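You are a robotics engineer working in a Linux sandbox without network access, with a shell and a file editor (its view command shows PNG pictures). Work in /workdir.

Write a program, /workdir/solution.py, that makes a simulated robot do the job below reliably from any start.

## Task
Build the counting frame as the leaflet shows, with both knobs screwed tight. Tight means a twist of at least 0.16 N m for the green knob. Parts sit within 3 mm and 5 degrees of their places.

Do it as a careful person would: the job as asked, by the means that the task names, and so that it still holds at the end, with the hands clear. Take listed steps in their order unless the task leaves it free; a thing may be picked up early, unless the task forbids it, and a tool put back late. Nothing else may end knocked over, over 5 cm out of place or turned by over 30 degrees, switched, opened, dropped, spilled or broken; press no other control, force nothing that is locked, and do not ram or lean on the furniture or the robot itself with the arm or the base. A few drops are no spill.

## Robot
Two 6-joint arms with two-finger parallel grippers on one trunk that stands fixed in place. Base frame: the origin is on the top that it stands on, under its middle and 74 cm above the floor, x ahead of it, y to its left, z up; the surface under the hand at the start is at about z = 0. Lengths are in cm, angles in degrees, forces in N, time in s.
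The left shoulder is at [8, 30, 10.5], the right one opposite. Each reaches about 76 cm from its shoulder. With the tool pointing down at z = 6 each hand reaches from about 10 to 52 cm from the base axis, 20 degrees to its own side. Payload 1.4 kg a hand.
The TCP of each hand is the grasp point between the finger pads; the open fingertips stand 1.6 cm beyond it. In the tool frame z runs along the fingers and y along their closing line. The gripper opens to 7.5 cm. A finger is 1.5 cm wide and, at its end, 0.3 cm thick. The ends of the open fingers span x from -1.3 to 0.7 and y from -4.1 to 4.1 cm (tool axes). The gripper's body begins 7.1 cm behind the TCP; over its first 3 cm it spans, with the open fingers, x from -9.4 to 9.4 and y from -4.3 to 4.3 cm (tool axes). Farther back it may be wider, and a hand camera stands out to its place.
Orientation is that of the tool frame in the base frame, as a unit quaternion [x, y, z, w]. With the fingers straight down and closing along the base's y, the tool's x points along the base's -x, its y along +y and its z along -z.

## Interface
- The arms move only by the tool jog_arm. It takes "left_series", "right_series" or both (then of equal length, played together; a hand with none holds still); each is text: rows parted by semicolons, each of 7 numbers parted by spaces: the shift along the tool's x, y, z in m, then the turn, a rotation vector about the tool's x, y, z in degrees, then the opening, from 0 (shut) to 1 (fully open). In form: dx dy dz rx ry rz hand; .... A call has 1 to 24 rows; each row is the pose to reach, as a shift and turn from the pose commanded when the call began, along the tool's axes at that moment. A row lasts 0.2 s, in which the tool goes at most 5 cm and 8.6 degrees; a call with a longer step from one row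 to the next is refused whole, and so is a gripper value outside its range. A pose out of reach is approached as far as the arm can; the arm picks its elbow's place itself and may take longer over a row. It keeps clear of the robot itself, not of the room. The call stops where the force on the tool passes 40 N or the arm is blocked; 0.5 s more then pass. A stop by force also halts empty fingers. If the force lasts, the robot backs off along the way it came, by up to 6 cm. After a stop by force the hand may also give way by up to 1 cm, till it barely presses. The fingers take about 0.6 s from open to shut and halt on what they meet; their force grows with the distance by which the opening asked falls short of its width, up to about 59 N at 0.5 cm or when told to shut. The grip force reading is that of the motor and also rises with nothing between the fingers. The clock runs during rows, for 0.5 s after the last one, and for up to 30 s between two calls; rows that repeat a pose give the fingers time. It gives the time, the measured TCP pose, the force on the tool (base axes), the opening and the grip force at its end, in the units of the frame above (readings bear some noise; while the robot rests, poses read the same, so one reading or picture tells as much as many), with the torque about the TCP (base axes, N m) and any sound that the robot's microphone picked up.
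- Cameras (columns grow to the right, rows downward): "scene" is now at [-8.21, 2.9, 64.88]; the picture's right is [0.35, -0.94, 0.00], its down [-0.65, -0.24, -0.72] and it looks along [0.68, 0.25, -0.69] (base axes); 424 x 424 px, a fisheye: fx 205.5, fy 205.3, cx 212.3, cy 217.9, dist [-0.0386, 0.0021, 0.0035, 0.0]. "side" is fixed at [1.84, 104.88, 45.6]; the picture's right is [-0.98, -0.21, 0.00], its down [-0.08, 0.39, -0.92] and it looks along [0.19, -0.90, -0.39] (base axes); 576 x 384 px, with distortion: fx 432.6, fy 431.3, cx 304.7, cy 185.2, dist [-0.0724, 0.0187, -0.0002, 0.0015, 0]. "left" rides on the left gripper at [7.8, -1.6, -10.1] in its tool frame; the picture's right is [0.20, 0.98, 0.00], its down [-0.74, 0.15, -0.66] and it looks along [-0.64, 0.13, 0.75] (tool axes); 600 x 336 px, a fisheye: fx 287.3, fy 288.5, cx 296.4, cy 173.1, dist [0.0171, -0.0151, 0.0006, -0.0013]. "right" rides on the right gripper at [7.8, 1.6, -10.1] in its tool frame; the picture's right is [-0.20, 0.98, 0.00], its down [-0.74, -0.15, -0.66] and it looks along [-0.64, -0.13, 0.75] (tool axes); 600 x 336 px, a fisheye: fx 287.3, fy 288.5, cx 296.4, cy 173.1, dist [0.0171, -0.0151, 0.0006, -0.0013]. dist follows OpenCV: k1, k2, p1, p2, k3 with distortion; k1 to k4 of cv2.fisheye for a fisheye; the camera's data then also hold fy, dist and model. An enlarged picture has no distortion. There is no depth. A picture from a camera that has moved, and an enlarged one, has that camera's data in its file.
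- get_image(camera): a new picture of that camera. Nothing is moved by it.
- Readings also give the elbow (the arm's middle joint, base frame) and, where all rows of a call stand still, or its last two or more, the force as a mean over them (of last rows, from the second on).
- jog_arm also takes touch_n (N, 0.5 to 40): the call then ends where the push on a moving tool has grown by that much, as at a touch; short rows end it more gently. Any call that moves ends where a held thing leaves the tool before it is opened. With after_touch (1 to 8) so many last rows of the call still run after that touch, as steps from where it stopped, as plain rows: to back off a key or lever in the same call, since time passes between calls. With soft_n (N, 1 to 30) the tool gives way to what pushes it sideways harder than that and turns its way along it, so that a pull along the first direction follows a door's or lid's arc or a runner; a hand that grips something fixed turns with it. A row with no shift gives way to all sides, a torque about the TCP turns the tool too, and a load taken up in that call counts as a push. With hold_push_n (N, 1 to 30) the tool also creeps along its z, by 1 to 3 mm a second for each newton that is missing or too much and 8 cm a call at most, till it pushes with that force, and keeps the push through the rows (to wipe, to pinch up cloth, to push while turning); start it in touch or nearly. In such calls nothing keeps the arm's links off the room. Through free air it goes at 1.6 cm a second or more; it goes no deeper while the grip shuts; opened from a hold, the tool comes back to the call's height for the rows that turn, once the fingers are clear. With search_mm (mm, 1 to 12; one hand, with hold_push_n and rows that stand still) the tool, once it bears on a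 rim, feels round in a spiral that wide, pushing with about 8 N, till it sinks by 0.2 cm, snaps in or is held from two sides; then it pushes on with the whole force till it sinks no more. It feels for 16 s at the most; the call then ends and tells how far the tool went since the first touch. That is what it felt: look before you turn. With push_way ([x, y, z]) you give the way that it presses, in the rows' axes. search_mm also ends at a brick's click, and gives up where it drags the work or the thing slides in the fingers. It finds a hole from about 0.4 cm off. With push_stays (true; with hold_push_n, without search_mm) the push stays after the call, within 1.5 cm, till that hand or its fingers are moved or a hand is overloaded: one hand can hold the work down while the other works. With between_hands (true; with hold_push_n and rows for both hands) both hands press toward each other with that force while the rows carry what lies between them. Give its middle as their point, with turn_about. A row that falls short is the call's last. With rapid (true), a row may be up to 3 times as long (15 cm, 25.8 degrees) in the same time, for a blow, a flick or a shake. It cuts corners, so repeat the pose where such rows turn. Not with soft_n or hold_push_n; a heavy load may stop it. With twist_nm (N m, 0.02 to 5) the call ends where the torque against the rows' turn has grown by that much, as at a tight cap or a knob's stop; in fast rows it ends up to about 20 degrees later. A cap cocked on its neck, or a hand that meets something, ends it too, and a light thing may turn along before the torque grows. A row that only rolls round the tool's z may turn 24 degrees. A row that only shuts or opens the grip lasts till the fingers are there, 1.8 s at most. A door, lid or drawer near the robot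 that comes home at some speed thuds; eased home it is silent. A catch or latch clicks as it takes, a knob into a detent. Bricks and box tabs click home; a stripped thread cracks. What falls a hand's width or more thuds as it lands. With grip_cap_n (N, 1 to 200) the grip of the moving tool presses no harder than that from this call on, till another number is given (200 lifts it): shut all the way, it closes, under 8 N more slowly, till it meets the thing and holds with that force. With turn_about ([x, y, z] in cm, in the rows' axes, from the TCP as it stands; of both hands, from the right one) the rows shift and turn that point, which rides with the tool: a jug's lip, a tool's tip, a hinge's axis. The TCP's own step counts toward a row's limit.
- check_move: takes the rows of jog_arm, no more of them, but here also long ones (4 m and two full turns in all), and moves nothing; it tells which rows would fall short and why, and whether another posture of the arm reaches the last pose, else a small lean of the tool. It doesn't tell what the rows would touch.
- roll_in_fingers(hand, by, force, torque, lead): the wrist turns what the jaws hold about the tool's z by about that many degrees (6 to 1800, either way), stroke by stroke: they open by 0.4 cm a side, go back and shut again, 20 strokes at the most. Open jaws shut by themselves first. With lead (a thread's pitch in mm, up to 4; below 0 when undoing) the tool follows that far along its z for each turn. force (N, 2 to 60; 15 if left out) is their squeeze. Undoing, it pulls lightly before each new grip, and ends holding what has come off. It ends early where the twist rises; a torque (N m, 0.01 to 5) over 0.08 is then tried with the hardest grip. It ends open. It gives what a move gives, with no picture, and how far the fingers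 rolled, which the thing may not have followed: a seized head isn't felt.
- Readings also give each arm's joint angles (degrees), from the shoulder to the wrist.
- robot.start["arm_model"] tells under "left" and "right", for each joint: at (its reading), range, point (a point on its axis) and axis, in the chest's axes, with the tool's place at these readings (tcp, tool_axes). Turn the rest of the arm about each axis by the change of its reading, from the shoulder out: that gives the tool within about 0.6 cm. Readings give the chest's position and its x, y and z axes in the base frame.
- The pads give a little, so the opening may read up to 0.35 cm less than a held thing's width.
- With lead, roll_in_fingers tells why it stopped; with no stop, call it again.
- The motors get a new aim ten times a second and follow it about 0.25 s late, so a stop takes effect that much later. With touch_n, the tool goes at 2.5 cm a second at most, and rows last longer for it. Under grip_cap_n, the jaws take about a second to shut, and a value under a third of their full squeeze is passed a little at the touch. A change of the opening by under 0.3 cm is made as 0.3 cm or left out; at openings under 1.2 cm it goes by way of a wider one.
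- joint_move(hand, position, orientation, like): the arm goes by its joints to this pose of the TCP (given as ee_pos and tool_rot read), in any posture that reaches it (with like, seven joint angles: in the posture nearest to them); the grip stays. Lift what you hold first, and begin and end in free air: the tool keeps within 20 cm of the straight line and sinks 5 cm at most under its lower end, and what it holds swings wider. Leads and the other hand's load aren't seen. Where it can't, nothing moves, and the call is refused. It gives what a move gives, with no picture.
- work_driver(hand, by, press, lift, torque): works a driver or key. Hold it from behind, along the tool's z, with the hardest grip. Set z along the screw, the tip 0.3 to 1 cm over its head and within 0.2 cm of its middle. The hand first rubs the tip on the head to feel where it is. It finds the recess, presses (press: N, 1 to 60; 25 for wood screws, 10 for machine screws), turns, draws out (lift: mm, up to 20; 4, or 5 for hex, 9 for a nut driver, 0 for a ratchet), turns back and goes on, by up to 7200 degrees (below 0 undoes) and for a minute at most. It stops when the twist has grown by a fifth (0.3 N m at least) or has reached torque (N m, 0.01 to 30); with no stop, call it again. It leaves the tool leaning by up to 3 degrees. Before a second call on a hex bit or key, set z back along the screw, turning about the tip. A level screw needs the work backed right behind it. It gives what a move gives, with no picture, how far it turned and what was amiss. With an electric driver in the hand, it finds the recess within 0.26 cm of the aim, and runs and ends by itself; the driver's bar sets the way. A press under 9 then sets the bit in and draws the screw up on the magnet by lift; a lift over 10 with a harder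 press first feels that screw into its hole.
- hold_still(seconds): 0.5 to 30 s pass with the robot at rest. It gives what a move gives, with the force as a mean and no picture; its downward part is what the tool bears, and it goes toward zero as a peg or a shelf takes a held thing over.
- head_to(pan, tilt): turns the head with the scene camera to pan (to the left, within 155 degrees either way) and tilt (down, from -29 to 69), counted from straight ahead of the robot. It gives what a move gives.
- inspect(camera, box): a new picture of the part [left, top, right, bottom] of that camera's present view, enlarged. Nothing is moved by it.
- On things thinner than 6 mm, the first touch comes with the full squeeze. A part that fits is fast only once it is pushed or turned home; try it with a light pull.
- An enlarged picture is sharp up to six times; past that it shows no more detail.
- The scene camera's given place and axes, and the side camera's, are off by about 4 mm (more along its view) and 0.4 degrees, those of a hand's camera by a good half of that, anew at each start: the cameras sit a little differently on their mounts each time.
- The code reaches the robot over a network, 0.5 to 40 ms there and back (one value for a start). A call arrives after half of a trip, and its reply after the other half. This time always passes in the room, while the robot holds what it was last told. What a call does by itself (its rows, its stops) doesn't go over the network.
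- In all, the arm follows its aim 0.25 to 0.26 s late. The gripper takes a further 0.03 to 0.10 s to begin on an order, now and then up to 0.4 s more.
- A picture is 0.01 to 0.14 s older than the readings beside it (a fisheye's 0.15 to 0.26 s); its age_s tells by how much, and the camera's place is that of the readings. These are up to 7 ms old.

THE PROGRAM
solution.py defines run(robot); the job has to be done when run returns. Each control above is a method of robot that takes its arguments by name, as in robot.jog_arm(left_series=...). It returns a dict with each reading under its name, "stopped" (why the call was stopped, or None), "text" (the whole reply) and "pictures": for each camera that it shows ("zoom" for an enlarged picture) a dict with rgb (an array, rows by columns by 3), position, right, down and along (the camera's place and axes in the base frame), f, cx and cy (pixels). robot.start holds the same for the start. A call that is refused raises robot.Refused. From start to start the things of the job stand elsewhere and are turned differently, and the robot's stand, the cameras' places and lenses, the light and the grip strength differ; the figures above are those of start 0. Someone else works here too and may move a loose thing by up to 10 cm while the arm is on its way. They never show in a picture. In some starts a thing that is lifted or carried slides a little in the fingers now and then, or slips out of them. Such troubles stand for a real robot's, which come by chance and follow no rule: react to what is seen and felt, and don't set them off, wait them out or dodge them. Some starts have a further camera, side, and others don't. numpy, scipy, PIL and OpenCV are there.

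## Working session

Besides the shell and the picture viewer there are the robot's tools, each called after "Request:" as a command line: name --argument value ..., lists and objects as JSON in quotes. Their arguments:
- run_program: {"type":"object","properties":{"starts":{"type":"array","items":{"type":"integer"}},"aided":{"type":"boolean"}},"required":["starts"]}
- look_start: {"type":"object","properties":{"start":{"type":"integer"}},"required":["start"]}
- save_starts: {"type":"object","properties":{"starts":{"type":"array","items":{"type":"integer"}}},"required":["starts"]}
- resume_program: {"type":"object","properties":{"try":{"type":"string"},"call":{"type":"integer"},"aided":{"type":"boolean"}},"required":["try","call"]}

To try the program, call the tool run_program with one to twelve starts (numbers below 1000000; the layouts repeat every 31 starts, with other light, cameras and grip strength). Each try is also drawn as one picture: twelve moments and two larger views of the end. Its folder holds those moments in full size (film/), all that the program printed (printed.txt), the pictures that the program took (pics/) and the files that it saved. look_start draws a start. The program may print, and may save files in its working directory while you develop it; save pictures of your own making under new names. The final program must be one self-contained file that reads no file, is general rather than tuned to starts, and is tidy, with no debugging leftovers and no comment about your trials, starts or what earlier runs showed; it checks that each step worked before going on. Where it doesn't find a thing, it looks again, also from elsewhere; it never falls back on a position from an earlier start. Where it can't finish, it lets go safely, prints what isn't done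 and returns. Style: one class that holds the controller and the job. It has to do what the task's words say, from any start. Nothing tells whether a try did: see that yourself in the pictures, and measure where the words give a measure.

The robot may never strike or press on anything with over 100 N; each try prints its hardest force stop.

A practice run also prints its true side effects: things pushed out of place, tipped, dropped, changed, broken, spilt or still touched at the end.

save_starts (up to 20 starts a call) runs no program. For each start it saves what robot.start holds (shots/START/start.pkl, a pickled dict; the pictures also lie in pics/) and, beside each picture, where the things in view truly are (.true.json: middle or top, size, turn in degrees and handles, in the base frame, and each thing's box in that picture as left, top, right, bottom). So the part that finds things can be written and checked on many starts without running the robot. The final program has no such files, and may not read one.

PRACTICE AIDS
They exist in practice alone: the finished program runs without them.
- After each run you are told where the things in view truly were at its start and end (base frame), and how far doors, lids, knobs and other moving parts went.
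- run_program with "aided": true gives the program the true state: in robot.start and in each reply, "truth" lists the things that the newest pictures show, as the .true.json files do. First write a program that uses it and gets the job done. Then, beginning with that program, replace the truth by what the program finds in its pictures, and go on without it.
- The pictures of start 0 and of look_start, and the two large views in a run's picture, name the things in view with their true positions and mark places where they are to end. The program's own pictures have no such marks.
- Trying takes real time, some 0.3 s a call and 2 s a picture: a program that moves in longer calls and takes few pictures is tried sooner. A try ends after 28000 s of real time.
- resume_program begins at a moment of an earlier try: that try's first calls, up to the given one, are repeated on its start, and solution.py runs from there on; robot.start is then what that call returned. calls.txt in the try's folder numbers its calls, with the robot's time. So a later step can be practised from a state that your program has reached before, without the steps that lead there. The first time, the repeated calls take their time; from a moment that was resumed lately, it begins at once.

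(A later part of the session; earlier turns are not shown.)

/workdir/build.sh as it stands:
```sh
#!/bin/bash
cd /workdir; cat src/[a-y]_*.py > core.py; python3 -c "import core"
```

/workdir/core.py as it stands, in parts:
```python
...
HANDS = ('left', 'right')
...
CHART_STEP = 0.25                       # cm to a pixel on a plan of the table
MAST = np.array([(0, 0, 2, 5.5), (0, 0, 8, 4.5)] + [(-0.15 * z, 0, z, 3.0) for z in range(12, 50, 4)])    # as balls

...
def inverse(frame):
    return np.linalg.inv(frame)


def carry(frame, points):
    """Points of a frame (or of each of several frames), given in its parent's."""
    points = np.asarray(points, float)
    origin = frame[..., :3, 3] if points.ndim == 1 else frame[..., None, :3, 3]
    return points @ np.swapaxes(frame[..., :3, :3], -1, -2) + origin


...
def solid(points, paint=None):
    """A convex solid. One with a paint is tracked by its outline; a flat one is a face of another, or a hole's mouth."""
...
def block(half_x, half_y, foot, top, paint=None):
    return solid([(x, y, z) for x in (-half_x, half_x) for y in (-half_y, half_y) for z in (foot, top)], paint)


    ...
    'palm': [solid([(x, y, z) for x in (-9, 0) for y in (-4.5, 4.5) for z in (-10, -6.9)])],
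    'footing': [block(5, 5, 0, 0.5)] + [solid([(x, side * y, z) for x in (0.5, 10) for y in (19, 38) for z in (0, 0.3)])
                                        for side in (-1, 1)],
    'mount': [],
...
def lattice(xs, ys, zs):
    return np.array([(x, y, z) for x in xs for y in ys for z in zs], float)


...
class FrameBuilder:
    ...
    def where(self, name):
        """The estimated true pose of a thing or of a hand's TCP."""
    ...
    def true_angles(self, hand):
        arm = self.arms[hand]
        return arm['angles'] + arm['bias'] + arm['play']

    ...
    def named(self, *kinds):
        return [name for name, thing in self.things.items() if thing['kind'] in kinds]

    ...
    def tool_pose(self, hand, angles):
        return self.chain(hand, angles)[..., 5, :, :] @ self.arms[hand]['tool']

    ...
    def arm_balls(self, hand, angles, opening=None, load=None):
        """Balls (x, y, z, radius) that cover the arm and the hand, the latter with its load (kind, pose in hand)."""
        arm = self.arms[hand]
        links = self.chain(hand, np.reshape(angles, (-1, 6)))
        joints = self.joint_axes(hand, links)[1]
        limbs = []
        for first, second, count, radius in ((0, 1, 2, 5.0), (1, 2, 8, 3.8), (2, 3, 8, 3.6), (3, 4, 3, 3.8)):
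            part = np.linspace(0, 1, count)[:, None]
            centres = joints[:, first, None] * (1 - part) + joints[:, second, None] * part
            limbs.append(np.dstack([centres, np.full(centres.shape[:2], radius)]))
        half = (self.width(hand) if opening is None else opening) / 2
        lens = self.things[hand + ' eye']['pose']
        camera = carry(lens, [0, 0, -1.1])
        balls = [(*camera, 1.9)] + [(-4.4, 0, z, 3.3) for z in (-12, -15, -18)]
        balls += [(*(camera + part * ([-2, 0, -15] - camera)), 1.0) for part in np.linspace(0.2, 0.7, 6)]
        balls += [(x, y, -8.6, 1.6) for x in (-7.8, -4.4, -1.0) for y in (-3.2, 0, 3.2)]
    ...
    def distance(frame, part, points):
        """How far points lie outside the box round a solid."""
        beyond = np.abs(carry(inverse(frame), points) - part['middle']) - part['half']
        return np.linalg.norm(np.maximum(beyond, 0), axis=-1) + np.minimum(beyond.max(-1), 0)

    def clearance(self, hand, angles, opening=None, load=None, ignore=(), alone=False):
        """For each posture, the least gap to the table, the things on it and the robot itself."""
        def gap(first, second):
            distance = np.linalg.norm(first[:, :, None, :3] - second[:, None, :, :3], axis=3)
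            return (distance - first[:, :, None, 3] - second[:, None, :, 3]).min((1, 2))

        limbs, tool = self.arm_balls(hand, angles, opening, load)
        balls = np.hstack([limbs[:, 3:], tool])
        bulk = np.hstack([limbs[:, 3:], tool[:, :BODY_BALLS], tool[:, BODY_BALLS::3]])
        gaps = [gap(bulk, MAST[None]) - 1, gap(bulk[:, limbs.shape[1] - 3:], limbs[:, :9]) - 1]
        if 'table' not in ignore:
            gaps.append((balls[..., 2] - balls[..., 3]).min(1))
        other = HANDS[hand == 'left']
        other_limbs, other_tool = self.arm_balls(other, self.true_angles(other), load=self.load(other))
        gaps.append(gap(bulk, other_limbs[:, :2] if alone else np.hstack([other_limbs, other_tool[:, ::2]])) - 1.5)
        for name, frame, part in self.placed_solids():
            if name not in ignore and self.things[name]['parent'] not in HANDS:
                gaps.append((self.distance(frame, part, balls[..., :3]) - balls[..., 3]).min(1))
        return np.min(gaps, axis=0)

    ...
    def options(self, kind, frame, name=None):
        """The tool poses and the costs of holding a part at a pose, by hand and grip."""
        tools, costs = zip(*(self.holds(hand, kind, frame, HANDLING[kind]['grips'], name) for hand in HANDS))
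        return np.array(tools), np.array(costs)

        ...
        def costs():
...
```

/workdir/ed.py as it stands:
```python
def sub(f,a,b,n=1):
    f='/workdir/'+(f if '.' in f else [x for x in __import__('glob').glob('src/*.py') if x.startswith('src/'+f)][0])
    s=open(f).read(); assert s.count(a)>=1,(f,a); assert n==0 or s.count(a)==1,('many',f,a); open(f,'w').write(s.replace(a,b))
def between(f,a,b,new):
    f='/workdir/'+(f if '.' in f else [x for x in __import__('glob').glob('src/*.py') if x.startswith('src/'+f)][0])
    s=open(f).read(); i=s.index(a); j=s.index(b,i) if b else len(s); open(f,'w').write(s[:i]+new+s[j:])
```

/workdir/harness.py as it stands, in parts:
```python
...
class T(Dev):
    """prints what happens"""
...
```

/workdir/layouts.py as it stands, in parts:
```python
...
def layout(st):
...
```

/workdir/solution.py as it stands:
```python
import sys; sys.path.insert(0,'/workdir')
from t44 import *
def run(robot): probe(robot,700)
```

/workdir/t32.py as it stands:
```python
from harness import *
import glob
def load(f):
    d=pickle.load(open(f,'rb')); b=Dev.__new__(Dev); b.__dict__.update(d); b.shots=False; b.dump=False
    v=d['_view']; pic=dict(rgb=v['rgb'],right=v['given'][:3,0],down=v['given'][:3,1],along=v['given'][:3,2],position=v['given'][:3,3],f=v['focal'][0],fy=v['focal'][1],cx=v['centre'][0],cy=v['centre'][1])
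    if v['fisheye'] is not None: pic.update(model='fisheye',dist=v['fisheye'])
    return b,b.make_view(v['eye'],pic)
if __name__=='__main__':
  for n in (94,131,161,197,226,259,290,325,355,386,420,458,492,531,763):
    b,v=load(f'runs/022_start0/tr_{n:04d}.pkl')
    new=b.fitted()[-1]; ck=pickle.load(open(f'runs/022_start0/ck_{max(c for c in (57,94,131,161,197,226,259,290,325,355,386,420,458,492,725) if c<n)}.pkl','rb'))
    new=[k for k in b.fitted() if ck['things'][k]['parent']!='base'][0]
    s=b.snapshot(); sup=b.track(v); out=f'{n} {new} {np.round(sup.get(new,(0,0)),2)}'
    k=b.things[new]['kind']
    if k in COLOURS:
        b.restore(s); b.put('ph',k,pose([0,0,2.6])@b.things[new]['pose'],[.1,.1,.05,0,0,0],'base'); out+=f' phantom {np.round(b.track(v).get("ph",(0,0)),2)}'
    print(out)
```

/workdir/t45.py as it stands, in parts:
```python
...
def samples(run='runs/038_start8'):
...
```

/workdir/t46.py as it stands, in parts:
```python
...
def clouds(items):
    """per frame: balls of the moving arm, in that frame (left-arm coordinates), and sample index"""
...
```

```bash
cd /workdir; cat > t47.py <<'E'
from t46 import *
from scipy.optimize import minimize
def prune(P):
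    W=P['world']; near=(np.hypot(W[:,0]-6,(W[:,1]-30)*.6)<13)&(W[:,2]<14)|(np.hypot(W[:,0]+.15*W[:,2],W[:,1])<13)
    return dict(world=W[near],l0=P['l0'][np.linalg.norm(P['l0'][:,:3]-[1,0,9],axis=1)<13],l1=P['l1'][(np.hypot(*P['l1'][:,:2].T)<11)&(P['l1'][:,2]>-10)&(P['l1'][:,2]<30)])
F=prune(F); H=prune(H)
def box(P,lo,hi):
    lo,hi=np.array(lo),np.array(hi); d=np.abs(P[:,:3]-(lo+hi)/2)-(hi-lo)/2
    return np.linalg.norm(np.maximum(d,0),axis=1)+np.minimum(d.max(1),0)-P[:,3]
def ball(P,c,r): return np.linalg.norm(P[:,:3]-c,axis=1)-P[:,3]-r
def caps(P,a,c,r):
    a,c=np.array(a,float),np.array(c,float); t=np.clip((P[:,:3]-a)@(c-a)/((c-a)@(c-a)),0,1); return np.linalg.norm(P[:,:3]-a-t[:,None]*(c-a),axis=1)-P[:,3]-r
names='x0 x1 yw h  mx mh  m0 ms mr  l0x l0z l0r  l1r'.split()
p0=np.array([2,10,10,6, 4.5,9, 0,-.15,3, 1.5,9.5,5.5, 4.])
def gaps(p,P,n,detail=False):
    parts=[('world',box(P['world'],[p[0],30-p[2],-9],[p[1],30+p[2],p[3]])),('world',box(P['world'],[-p[4],-p[4],-9],[p[4],p[4],p[5]])),
           ('world',caps(P['world'],[p[6]+p[7]*10,0,10],[p[6]+p[7]*50,0,50],p[8])),('l0',ball(P['l0'],[p[9],0,p[10]],p[11])),('l1',caps(P['l1'],[0,0,1],[0,0,26],p[12]))]
    G=np.full((len(parts),n),9.)
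    for g,(k,d) in zip(G,parts): m=d<7; np.minimum.at(g,P[k][m,4].astype(int),d[m])
    return G if detail else G.min(0)
def loss(p):
    return np.sum(np.minimum(np.maximum(gaps(p,H,len(hit))+.1,0),2.5)**1.5)+.5*np.sum(np.maximum(-gaps(p,F,len(free)),0)**1.5)
r=minimize(loss,p0,method='Powell',options=dict(maxfev=900,xtol=.05,ftol=.002)); p=r.x
print(dict(zip(names,p.round(2).tolist())),r.fun)
G=gaps(p,H,len(hit),True); Gf=gaps(p,F,len(free),True)
for i in range(len(G)):
    m=G.argmin(0)==i; print(i,m.sum(),np.percentile(G[i,m],[10,50,75,90,97,100]),'free<0:',(Gf[i]<0).sum(),np.sort(Gf[i])[[0,3,10,30]])
E
time python3 t47.py
```

```text
{'x0': 3.64, 'x1': 10.14, 'yw': 11.72, 'h': 6.37, 'mx': 4.27, 'mh': 8.67, 'm0': -0.63, 'ms': -0.13, 'mr': 3.35, 'l0x': 3.21, 'l0z': 10.12, 'l0r': 4.68, 'l1r': 3.76} 121.92675141156836
0 220 [-1.84 -0.66 -0.1   0.28  0.6   1.16] free<0: 144 [-1.36 -1.   -0.82 -0.52]
1 72 [-1.12 -0.18  0.35  0.91  1.14  1.34] free<0: 80 [-1.59 -1.16 -0.97 -0.48]
2 15 [-0.49  1.66  3.12  3.99  4.97  5.56] free<0: 29 [-0.8  -0.62 -0.38  0.03]
3 127 [-1.32 -0.47 -0.03  0.33  0.48  0.64] free<0: 87 [-1.19 -1.09 -0.88 -0.48]
4 13 [-1.21 -0.15  0.01  0.19  0.47  0.62] free<0: 12 [-1.05 -0.57 -0.09  0.35]
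real	0m42.979s
user	0m42.641s
sys	0m0.492s
```

```bash
cd /workdir; cat > t48.py <<'E'
exec(open('t47.py').read().split('r=minimize')[0])
p=np.array([3.64,10.14,11.72,6.37,4.27,8.67,-.63,-.13,3.35,3.21,10.12,4.68,3.76])
G=gaps(p,H,len(hit),True)
for i in np.flatnonzero(G.min(0)>.9):
    h,q,q0,d,s,why=hit[i]; limbs,tool=b.arm_balls(h,q,4.7); A=np.vstack([limbs[0],tool[0]])
    g=caps(A,[-1.9,0,10],[-7,0,50],3.35); j=g.argmin(); w=b.tool_pose(h,q)
    print(h[0],G[:,i],q.round(),'tcp',w[:3,3],'d',round(d,1),'s',s,why[-9:],j-21,A[j],round(g[j],1))
E
python3 t48.py
```

```text
l [9.   5.74 4.22 9.   9.  ] [  80.   11.   92.   81.   74. -105.] tcp [10.81 -1.35 12.11] d 3.2 s 1.9 ot's body 35 [ 5.04  2.69 21.11  1.2 ] 4.2
l [0.94 9.   9.   3.38 3.07] [ 79.  52.  53.  50.  83. -15.] tcp [ 15.2  -23.71   3.  ] d 1.0 s 1.1 ot's body -10 [10.9   4.16 26.86  3.6 ] 8.5
l [3.43 1.06 2.38 9.   9.  ] [ 92.  39.  83.  72. 112. -57.] tcp [14.62 -5.35  3.  ] d 1.0 s 0.7 ot's body -7 [ 5.05 -2.24 26.6   3.6 ] 2.3
l [9.   1.34 4.16 9.   9.  ] [ 65.  21. 109.  72.  68.  42.] tcp [7.5  5.61 5.  ] d 1.0 s 0.7 ot's body 0 [ 5.26  4.53 18.69  1.9 ] 4.1
l [9.   9.   2.01 9.   9.  ] [  86.    5.   96.   80.   87. -105.] tcp [11.43  0.13 14.  ] d 3.5 s 1.9 ot's body 52 [ 2.92 -1.88 21.38  1.2 ] 2.0
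l [9.   0.95 1.58 9.   9.  ] [ 79.  13. 114.  51.  70. -81.] tcp [10.45 -1.33  2.  ] d 1.0 s 0.4 ot's body 35 [ 4.07  0.23 11.36  1.2 ] 1.5
l [9.   4.32 1.71 9.   9.  ] [  84.   -6.  106.   86.   73. -108.] tcp [ 7.46  6.58 14.  ] d 3.2 s 1.5 ot's body 52 [ 0.97  4.28 23.13  1.2 ] 1.7
l [5.36 4.87 3.71 9.   9.  ] [ 90.  32.  65.  83.  79. -92.] tcp [  7.3  -11.19  11.  ] d 4.3 s 2.9 ot's body 35 [ 0.54 -7.4  19.41  1.2 ] 3.7
l [1.15 9.   9.   3.04 2.57] [ 79.  58.  39.  62.  77. -29.] tcp [ 14.96 -24.06   4.  ] d 1.0 s 1.3 ot's body -10 [11.37  2.62 25.08  3.6 ] 8.4
l [9.   6.69 1.5  9.   9.  ] [ 87.  17.  79.  86.  81. -96.] tcp [ 9.5  -4.43 15.  ] d 2.8 s 1.7 ot's body 35 [ 2.45 -0.45 23.08  1.2 ] 1.4
r [9.   4.78 1.83 9.   9.  ] [  85.    9.   90.   84.   74. -101.] tcp [ 8.17  0.78 14.  ] d 3.2 s 1.8 ot's body 35 [ 1.67  3.64 22.96  1.2 ] 1.8
r [9.   4.05 2.61 9.   9.  ] [  81.   -7.  111.   80.   73. -103.] tcp [ 8.92 -7.04 12.04] d 2.6 s 1.3 ot's body 35 [ 2.7  -3.88 21.1   1.2 ] 2.6
r [9.   1.08 3.17 9.   9.  ] [ 68.  28. 100.  75.  67.  42.] tcp [ 7.34 -2.6   5.  ] d 1.0 s 1.2 ot's body 0 [ 5.29 -1.43 18.75  1.9 ] 3.1
r [9.   1.89 1.26 9.   9.  ] [ 85.  16. 100.  62.  84. -71.] tcp [11.09  2.99  6.  ] d 2.0 s 0.7 ot's body 52 [ 2.75  2.71 13.82  1.2 ] 1.2
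r [9.   1.15 1.39 9.   9.  ] [77. 20. 99. 64. 79. 78.] tcp [6.16 4.09 6.  ] d 2.0 s 0.4 ot's body 0 [-0.06  5.96 18.35  1.9 ] 1.4
r [9.   9.   3.81 9.   9.  ] [  82.   15.   83.   84.   78. -103.] tcp [11.22  3.49 13.81] d 2.6 s 1.5 ot's body 52 [ 4.86 -0.73 22.33  1.2 ] 3.8
r [9.   9.   5.62 9.   9.  ] [  77.   14.   89.   83.   71. -107.] tcp [12.04  1.71 12.05] d 3.2 s 1.8 ot's body 52 [ 6.64 -2.01 21.42  1.2 ] 5.6
r [9.   1.16 1.52 9.   9.  ] [ 85.   6. 114.  62.  91. -32.] tcp [10.93 -6.2   6.  ] d 2.0 s 1.0 ot's body 52 [ 3.87  0.01 12.52  1.2 ] 1.5
r [9.   0.92 1.97 9.   9.  ] [ 82.   2. 121.  49.  84. -35.] tcp [10.73 -4.01  4.  ] d 1.0 s 0.4 ot's body 52 [ 4.32  0.67 12.23  1.2 ] 1.9
r [9.   0.92 3.17 9.   9.  ] [81. 27. 92. 80. 87.  8.] tcp [ 8.49 -3.99  6.  ] d 2.0 s 0.5 ot's body 49 [ 5.69 -0.67 11.84  1.3 ] 3.1
```

```bash
cd /workdir; cat >> t48.py <<'E'
print('---')
def in_tool(items,link=None):
    z=np.linspace(10,50,41); M=np.c_[-.63-.13*z,0*z,z]; out=[]
    for h,q,*_ in items: out.append(carry(inverse(b.tool_pose(h,q)),M))
    return np.array(out)
bad=[hit[i] for i in np.flatnonzero(G.min(0)>1.4)]
Fm=in_tool(free); Bm=in_tool(bad)
C=lattice(np.arange(-18,14,1.),np.arange(-12,13,1.),np.arange(-30,2,1.))
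R=cKDTree(Fm.reshape(-1,3)).query(C,k=[6])[0][:,0]
D=np.array([cKDTree(x).query(C)[0]-R for x in Bm]); D[:,R<3.3]=9
for it in range(3):
    i=np.minimum(np.maximum(D,0),2).sum(0).argmin(); print(C[i],R[i]-3.35,D[:,i]); D=D[D[:,i]>.5]
    if not len(D): break
qs=np.array([q for h,q in free]); m=(qs[:,3]>78)&(qs[:,5]<-90); print(m.sum(), np.array([b.tool_pose(h,q)[:3,3] for (h,q),k in zip(free,m) if k]).round()[::6])
E
python3 t48.py | sed -n '/---/,$p'
```

```text
---
[-8. -1.  1.] 0.273964911160256 [ 1.69  2.96  5.86  6.39  1.43 -0.74  3.71  3.11  3.31]
[-8.  4. -4.] 1.4758447612277243 [ 3.61  1.67  0.53 10.38  4.7   7.96  3.04  4.54]
[-8.  4. -4.] 1.4758447612277243 [ 3.61  1.67  0.53 10.38  4.7   7.96  3.04  4.54]
177 [[ 15.  45.  14.]
 [ 18.  38.  11.]
 [ 25.  34.  12.]
 [ 23.  -0.  16.]
 [ 25.  34.  17.]
 [ 26.  29.  16.]
 [ 15. -12.  11.]
 [  6.  17.   8.]
 [  9.  45.  12.]
 [ 18.  46.  16.]
 [ 12.   1.  15.]
 [ 13.   6.  16.]
 [ 17.   2.  14.]
 [ 21.   1.  15.]
 [ 10.  -4.  14.]
 [ 17. -37.   8.]
 [ 11.   0.  16.]
 [ 17.  -9.  15.]
 [ 15.  15.   7.]
 [  9.   1.  14.]
 [ 18.  -4.  13.]
 [ 12. -19.  11.]
 [  6. -46.   8.]
 [ 15.   1.  13.]
 [ 17. -40.  11.]
 [ 25. -31.  14.]
 [  6. -48.  14.]
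 [ 19. -28.  11.]
 [ 12. -46.  14.]
 [ 10. -15.  12.]]
```

```bash
cd /workdir; cat > /tmp/e.py <<'E'
from ed import *
sub('a',"MAST = np.array([(0, 0, 2, 5.5), (0, 0, 8, 4.5)] + [(-0.15 * z, 0, z, 3.0) for z in range(12, 50, 4)])    # as balls",
"MAST = np.array([(-0.6 - 0.13 * z, 0, z, 3.4) for z in range(11, 50, 3)])      # as balls")
sub('a',"""    'footing': [block(5, 5, 0, 0.5)] + [solid([(x, side * y, z) for x in (0.5, 10) for y in (19, 38) for z in (0, 0.3)])
                                        for side in (-1, 1)],""",
"""    'footing': [block(4.9, 4.9, 0, 9.2)]        # the room that the mast's foot and the arms' feet claim
    + [solid([(x, side * y, z) for x in (1.5, 10.4) for y in (18, 42) for z in (0, 6.7)]) for side in (-1, 1)],""")
sub('e',"""        for first, second, count, radius in ((0, 1, 2, 5.0), (1, 2, 8, 3.8), (2, 3, 8, 3.6), (3, 4, 3, 3.8)):
            part = np.linspace(0, 1, count)[:, None]""","""        for first, second, count, radius in ((0, 1, 2, 5.0), (1, 2, 8, 3.8), (2, 3, 8, 3.6), (3, 4, 3, 3.8)):
            part = np.linspace(0, 1, count)[:, None]""")
E
PYTHONPATH=. python3 /tmp/e.py && ./build.sh; cat > t49.py <<'E'
from t45 import *
b,free,hit=samples()
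def cl(items): 
    out=np.zeros(len(items))
    for h in HANDS:
        idx=[i for i,x in enumerate(items) if x[0]==h]
        for c in range(0,len(idx),500): out[idx[c:c+500]]=b.clearance(h,np.array([items[i][1] for i in idx[c:c+500]]),4.7,None,['table']+[n for n in b.things if n!='footing'])
    return out
H,F=cl(hit),cl(free)
print('hit',np.percentile(H,[10,50,75,90,95,97,100]),(H>.1).sum(),'free<0.1',(F<.1).sum(),np.sort(F)[[0,10,100,300]])
E
python3 t49.py; cat layouts.py | head -40
```

```text
hit [-2.13 -0.89 -0.28  0.37  0.81  0.97  3.65] 70 free<0.1 1013 [-2.22 -1.79 -1.13 -0.64]
from harness import *
from ana import Fake
def layout(st):
    s0=pickle.load(open(f'shots/{st}/start.pkl','rb')); b=Dev(Fake(s0)); b.shots=False
    al={}
    for f in os.listdir(f'shots/{st}/pics'):
        if f.endswith('.true.json'):
            for t in json.load(open(f'shots/{st}/pics/'+f))['things']: al[(t['name'],tuple(t['centre']))]=t
    b.from_truth(list(al.values())); b.place_stands()
    fit,F=b.match(b.chart([b.make_view('scene',s0['pictures']['scene'])]),PATTERNS['leaflet'])
    b.put('leaflet','leaflet',F,[0]*6)
    b.start_angles={h:b.arms[h]['angles'].copy() for h in HANDS}
    for h in HANDS: b.arms[h]['angles']=PARKED.copy()
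    return b,fit
```

```bash
cd /workdir; cat >> t49.py <<'E'
exec(open('t47.py').read().split('r=minimize')[0].replace('from t46 import *','from t46 import clouds; from scipy.optimize import minimize; Hc,Fc=H,F; F=clouds(free); H=clouds(hit)'))
p=np.array([3.64,10.14,11.72,6.37,4.27,8.67,-.63,-.13,3.35,3.21,10.12,4.68,3.76])
G=gaps(p,H,len(hit),True)
for k in range(5): m=G.argmin(0)==k; print(k,m.sum(),np.percentile(Hc[m],[50,75,90,100]),(Hc[m]>.1).sum())
E
python3 t49.py
cat > t50.py <<'E'
from layouts import *
for st in range(31):
    if not os.path.exists(f'shots/{st}'): continue
    b,_=layout(st); out=[]
    for n in b.named('knob','rail',*COLOURS):
        w=b.where(n)
        if min(np.hypot(w[0,3]-6,abs(w[1,3])-30),np.hypot(*w[:2,3])+4)>17: continue
        k=b.things[n]['kind']; tools,costs=b.options(k,w,n); i=np.unravel_index(costs.argmin(),costs.shape); h=HANDS[i[0]]
        if costs.min()>1.2: out.append(f"{n} {w[:2,3]} {h} tilt {BALL_TILTS[i[1]]} cost {costs.min():.1f} n {np.isfinite(costs).sum()}")
    print(st,*out,sep=' | ')
E
python3 t50.py
```

```text
hit [-2.13 -0.89 -0.28  0.37  0.81  0.97  3.65] 70 free<0.1 1013 [-2.22 -1.79 -1.13 -0.64]
0 220 [-0.99 -0.49 -0.03  0.51] 14
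1 72 [-0.87 -0.33  0.13  0.71] 8
2 15 [0.84 2.65 3.23 3.65] 10
3 127 [-0.72  0.27  0.86  1.41] 38
4 13 [-1.   -0.89 -0.72 -0.43] 0
0
1
2
3
4
5
6
7
8
9
10 | knob 1 [ 14.1 -28.9] left tilt -35 cost inf n 0
11
12
13 | knob 1 [ 13.5 -37.5] right tilt -35 cost 2.3 n 1
14
15
16
17
18
19
20
21
22
23
25
26
27
28
29
30
```

```bash
cd /workdir; grep -n -A12 "APPROACH.*knob" runs/028_start10/printed.txt | cut -c1-170 | head -50
```

```text
484:APPROACH left knob 1 [ 20.33 -24.06   1.99] tilt 35
485-  [467] travel right  [-140.   15.   62.   80.   91.   -2.] 4.3
486-  [470] travel left [-0.61 -0.13  0.14] rot [-0.2  0.3 -0.8] [ 69.  48.  53.  53.  61. -43.] 6.1
487-  [471] confirm left ['knob 1'] 0.55/29 | 0.56/29 [-0. -0.  0.]
488-  [472] glide [-0.07 -0.08  0.34] rot [-0.4  0.3  0.1] F [-3.5, 8.7, -1.2]
489-  [473] confirm left ['knob 1'] 0.49/33 | 0.48/33 [-0. -0.  0.]
490-  [474] glide [-0.14 -0.16  0.36] rot [-0.4  0.2  0.1] F [-2.7, 7.4, 0.0]
491-  [476] settle x2 0.19 -> 0.11
492-  [477] nod short 0.14 F [-2.3, 9.7, -0.6] knob 1: true [19.9, -24.7, 1.2] yaw 28.0 tilt 0 | est-true [0.06 0.01 0.  ] lean 0.0
493-  [477] at knob 1: true [19.9, -24.7, 1.2] yaw 28.0 tilt 0 | est-true [0.06 0.01 0.  ] lean 0.0
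494-  [478] see left f287 base:0.63/87 [ 0.    0.02 -0.  ] knob 1:0.45/37 [ 0. -0.  0.]
495-  [480] glide [-0.03  0.05  0.17] rot [-0.1 -0.1 -0.1] F [-5.1, 12.1, -2.6]
496-  [481] confirm left ['knob 1'] 0.52/32 | 0.60/32 [ 0.02  0.03 -0.02]
--
525:APPROACH left knob 1 [ 15.62 -13.42  19.99] tilt 43
526-  [527] travel left [0.05 0.03 0.18] rot [-0.1  0.2  0. ] [78.  4. 82. 49. 89.  3.] 0.9
527-  [528] confirm left ['base'] 0.56/10 | 0.56/10 [-0.09 -0.07  0.  ]
528-  [529] confirm scene ['base'] 0.63/182 | 0.63/181 [0.01 0.05 0.  ]
529-  [530] glide [0.08 0.16 0.36] rot [-0.2  0.1  0.3] F [1.3, 0.0, 4.6]
530-  [531] confirm left ['base'] 0.48/15 | 0.48/15 [-0.   -0.03  0.  ]
531-  [532] confirm scene ['base'] 0.72/180 | 0.72/179 [0.01 0.04 0.  ]
532-  [533] glide [0.06 0.07 0.36] rot [-0.2 -0.   0.1] F [0.7, -0.6, 3.2]
533-  [533] at knob 1: true [15.6, -14.3, 19.3] yaw 21.0 tilt 0 | est-true [ 0.1   0.09 -0.03] lean 0.0
534-  [535] confirm left ['base'] 0.56/81 | 0.56/81 [-0.05  0.01 -0.  ]
535-  [537] swing 6 0 True [ -39. -132.] M [0.03, 0.0, 0.14] F [-3.4, 4.3, 3.0] z 19.27 true [15.6, -14.3, 19.2] yaw -86.0 tilt 0 | est-true [0.07 0.1  0.07] lean 0.0 tru
536-  [541] confirm left ['base'] 0.57/74 | 0.56/74 [-0.05 -0.   -0.  ]
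537-  [543] swing 6 0 True [ -39. -132.] M [0.03, 0.01, 0.1] F [-4.0, 6.7, 1.7] z 19.23 true [15.6, -14.3, 19.2] yaw 165.0 tilt 0 | est-true [0.03 0.08 0.03] lean 0.0 tru
--
582:APPROACH right knob 2 [ 14.38 -28.89   2.32] tilt 27
583-  [659] travel left  [-140.   15.   61.   79.   90.    2.] 6.3
584-  [661] travel right [ 0.41 -0.15 -0.06] rot [-0.1 -1.  -0.3] [-15.  -1. 130.  76.  84.  12.] 2.4
585-  [662] confirm right ['knob 2'] 0.80/28 | 0.81/28 [-0.   -0.01  0.  ]
586-  [663] glide [ 0.36 -0.09  0.01] rot [-0.1 -1.1 -0. ] F [4.4, -2.6, 0.0]
587-  [664] confirm right ['knob 2'] 0.75/32 | 0.77/32 [-0.01 -0.02  0.  ]
588-  [665] glide [ 0.33  0.03 -0.09] rot [-0.3 -0.7  0.3] F [0.6, -0.8, 3.6]
589-  [667] settle x2 0.28 -> 0.11
590-  [667] at knob 2: true [14.1, -28.9, 1.2] yaw 76.0 tilt 0 | est-true [0.11 0.07 0.  ] lean 0.0
591-  [668] see right f287 base:0.78/40 [0.01 0.01 0.  ] knob 2:0.57/35 [-0.   -0.01  0.  ]
592-  [670] glide [ 0.07 -0.01  0.16] rot [-0.1 -0.3 -0. ] F [-0.2, 0.0, -2.6]
593-  [671] confirm right ['knob 2'] 0.73/28 | 0.73/28 [ 0.06 -0.02  0.  ]
594-  [671] taken: width 2.64 grip [-0.15  0.01  1.05] knob 2: true [14.3, -28.8, 4.5] yaw 76.0 tilt 0 | est-true [ 0.07 -0.    0.05] lean 0.4
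--
600:APPROACH left knob 2 [14.32  6.71  2.09] tilt 27
601-  [682] travel right  [-140.   15.   63.   81.   91.   -1.] 6.5
602-  [684] travel left [ 0.07 -0.09  0.3 ] rot [-0.3  0.1  0.2] [ 74. -25. 139.  38.  95.  15.] 3.8
603-  [685] confirm left ['knob 2'] 0.74/28 | 0.74/28 [ 0.12 -0.01  0.01]
604-  [686] glide [ 0.02 -0.09  0.14] rot [-0.2 -0.  -0.4] F [-3.5, -1.1, 3.5]
605-  [687] confirm left ['knob 2'] 0.69/33 | 0.71/33 [ 0.03  0.   -0.  ]
606-  [688] glide [0.08 0.01 0.19] rot [-0.1  0.  -0.4] F [-1.5, 0.1, 3.7]
607-  [688] at knob 2: true [14.8, 6.1, 1.2] yaw -105.0 tilt 0 | est-true [-0.02  0.05  0.01] lean 0.0
```

```bash
cd /workdir; cat > t51.py <<'E'
from t32 import *
for f,h in (('runs/028_start10/tr_0668.pkl','right'),('runs/036_start13/tr_0505.pkl','right'),('runs/036_start13/tr_0592.pkl','right'),('runs/036_start8/tr_0495.pkl','left')):
    b,v=load(f); q=b.true_angles(h); limbs,tool=b.arm_balls(h,q,4.6); T=tool[0]
    print(f,q.round(),b.where(h)[:3,3],'tool x',b.where(h)[:3,0],'z',b.where(h)[:3,2])
    for part in SHAPES['footing'][1:2]:
        d=b.distance(np.eye(4),part,T[:,:3])-T[:,3]; o=np.argsort(d)[:4]; print('  foot',[(int(i),T[i,:3].round(1).tolist(),round(d[i],2)) for i in o])
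    L=b.arm_balls('right',b.true_angles('right'))[0][0,:9]
    g=np.linalg.norm(T[:,None,:3]-L[:,:3],axis=2)-T[:,None,3]-L[:,3]; i,j=np.unravel_index(g.argmin(),g.shape); print('  arm',i,j,g.min(),T[i],L[j])
E
python3 t51.py
```

```text
runs/028_start10/tr_0668.pkl [-13.   0. 140.  66.  83.  15.] [ 14.46 -28.93   2.29] tool x [-0.78  0.44  0.45] z [-0.39  0.22 -0.89]
  foot [(19, [12.5, -30.7, 1.1], np.float64(1.88)), (21, [12.8, -30.9, 2.1], np.float64(2.16)), (20, [13.0, -31.0, 0.8], np.float64(2.43)), (23, [13.2, -31.3, 3.2], np.float64(2.44))]
  arm 0 3 1.304400972284303 [ 12.69 -26.01  15.87   1.9 ] [  7.77 -30.7   14.18   3.8 ]
runs/036_start13/tr_0505.pkl [-71. -14. 140.  67.  87.  19.] [ 13.83 -38.49   3.65] tool x [0.   0.97 0.24] z [ 0.01  0.24 -0.97]
  foot [(30, [10.5, -41.5, 7.2], np.float64(-0.49)), (28, [10.9, -42.0, 5.1], np.float64(-0.09)), (27, [10.9, -40.5, 5.5], np.float64(-0.09)), (26, [10.9, -38.8, 5.9], np.float64(-0.09))]
  arm 29 1 1.967543808023124 [ 10.49 -39.47   7.71   1.  ] [  8.74 -32.03   9.94   5.  ]
runs/036_start13/tr_0592.pkl [-66. -17. 137.  73.  86.  24.] [ 14.71 -37.24   6.08] tool x [-0.01  0.97  0.25] z [ 0.    0.25 -0.97]
  foot [(28, [11.8, -40.8, 7.5], np.float64(1.06)), (27, [11.8, -39.3, 7.9], np.float64(1.28)), (24, [12.1, -38.3, 6.6], np.float64(1.32)), (23, [12.1, -37.1, 6.9], np.float64(1.33))]
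  arm 29 1 0.8450883007846048 [ 11.41 -38.32  10.14   1.  ] [  8.88 -31.96   9.96   5.  ]
runs/036_start8/tr_0495.pkl [ 88.  41.  62.  62. 112.  55.] [  9.43 -18.46   7.01] tool x [-0.77  0.45 -0.46] z [ 0.4  -0.24 -0.89]
  foot [(19, [8.5, -20.8, 5.7], np.float64(-1.23)), (20, [9.1, -21.1, 6.0], np.float64(-0.91)), (21, [8.1, -20.6, 6.5], np.float64(-0.42)), (22, [9.2, -21.3, 7.2], np.float64(0.27))]
  arm 22 0 3.856346453035684 [  9.21 -21.29   7.22   0.25] [  7.19 -30.1    6.16   5.  ]
```

```bash
cd /workdir; cat > /tmp/e.py <<'E'
from ed import *
sub('e',"((0, 1, 2, 5.0), (1, 2, 8, 3.8),","((0, 0, 1, 3.5), (1, 1, 1, 5.8), (1, 2, 8, 3.8),")
sub('e',"gaps = [gap(bulk, MAST[None]) - 1, gap(bulk[:, limbs.shape[1] - 3:], limbs[:, :9]) - 1]","gaps = [gap(bulk, MAST[None]) - 1, gap(tool, limbs[:, 1:9]) - 0.4]")
sub('e',"np.hstack([other_limbs, other_tool[:, ::2]])) - 1.5)","np.hstack([other_limbs, other_tool[:, ::2]])) - 1)")
E
PYTHONPATH=. python3 /tmp/e.py && ./build.sh; python3 t49.py; python3 t50.py | grep knob
```

```text
hit [-2.15 -0.95 -0.46  0.02  0.26  0.45  3.65] 35 free<0.1 1048 [-2.22 -1.8  -1.19 -0.67]
0 220 [-0.99 -0.46 -0.03  0.75] 14
1 72 [-0.87 -0.33  0.13  0.71] 8
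2 15 [0.84 2.65 3.23 3.65] 10
3 127 [-1.09 -0.58 -0.13  0.28] 3
4 13 [-0.56 -0.52 -0.33 -0.29] 0
8 | knob 1 [ 12.3 -20. ] right tilt -27 cost 1.3 n 4
10 | knob 1 [ 14.1 -28.9] left tilt -35 cost inf n 0
13 | knob 1 [ 13.5 -37.5] right tilt -35 cost 2.0 n 2
```

```bash
cd /workdir && ls && wc -l src/* core.py && cat build.sh final.sh ed.py
```

```text
__pycache__
ana.py
build.sh
core.py
core_b.py
core_c.py
core_d.py
core_e.py
core_old.py
dev.py
ed.py
fallback_031.py
final.sh
harness.py
kin.py
layouts.py
mont.py
pics
runs
shots
solution.py
src
start0
sw.sh
t1.py
t10.py
t11.py
t12.py
t13.py
t14.py
t15.py
t16.py
t17.py
t18.py
t19.py
t2.py
t20.py
t21.py
t22_knob.py
t23.py
t24.py
t25.py
t26.py
t27.py
t28.py
t3.py
t30.py
t31.py
t32.py
t33.py
t34.py
t35.py
t36.py
t37.py
t38.py
t39.py
t4.py
t40.py
t41.py
t42.py
t43.py
t44.py
t45.py
t46.py
t47.py
t48.py
t49.py
t5.py
t50.py
t51.py
t6.py
t7.py
t8.py
t9.py
vis0.py
   253 src/a_head.py
   230 src/b_state.py
   148 src/c_motion.py
   327 src/d_vision.py
   138 src/e_plan.py
   271 src/f_handle.py
   180 src/g_survey.py
   282 src/h_job.py
  1829 core.py
  3658 total
#!/bin/bash
cd /workdir; cat src/[a-y]_*.py > core.py; python3 -c "import core"
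#!/bin/sh
cd /workdir; ./build.sh; cp core.py solution.py
printf '\n\ndef run(robot):\n    FrameBuilder(robot).build()\n' >> solution.py
python3 -c "import solution"; wc -l solution.py
def sub(f,a,b,n=1):
    f='/workdir/'+(f if '.' in f else [x for x in __import__('glob').glob('src/*.py') if x.startswith('src/'+f)][0])
    s=open(f).read(); assert s.count(a)>=1,(f,a); assert n==0 or s.count(a)==1,('many',f,a); open(f,'w').write(s.replace(a,b))
def between(f,a,b,new):
    f='/workdir/'+(f if '.' in f else [x for x in __import__('glob').glob('src/*.py') if x.startswith('src/'+f)][0])
    s=open(f).read(); i=s.index(a); j=s.index(b,i) if b else len(s); open(f,'w').write(s[:i]+new+s[j:])
```

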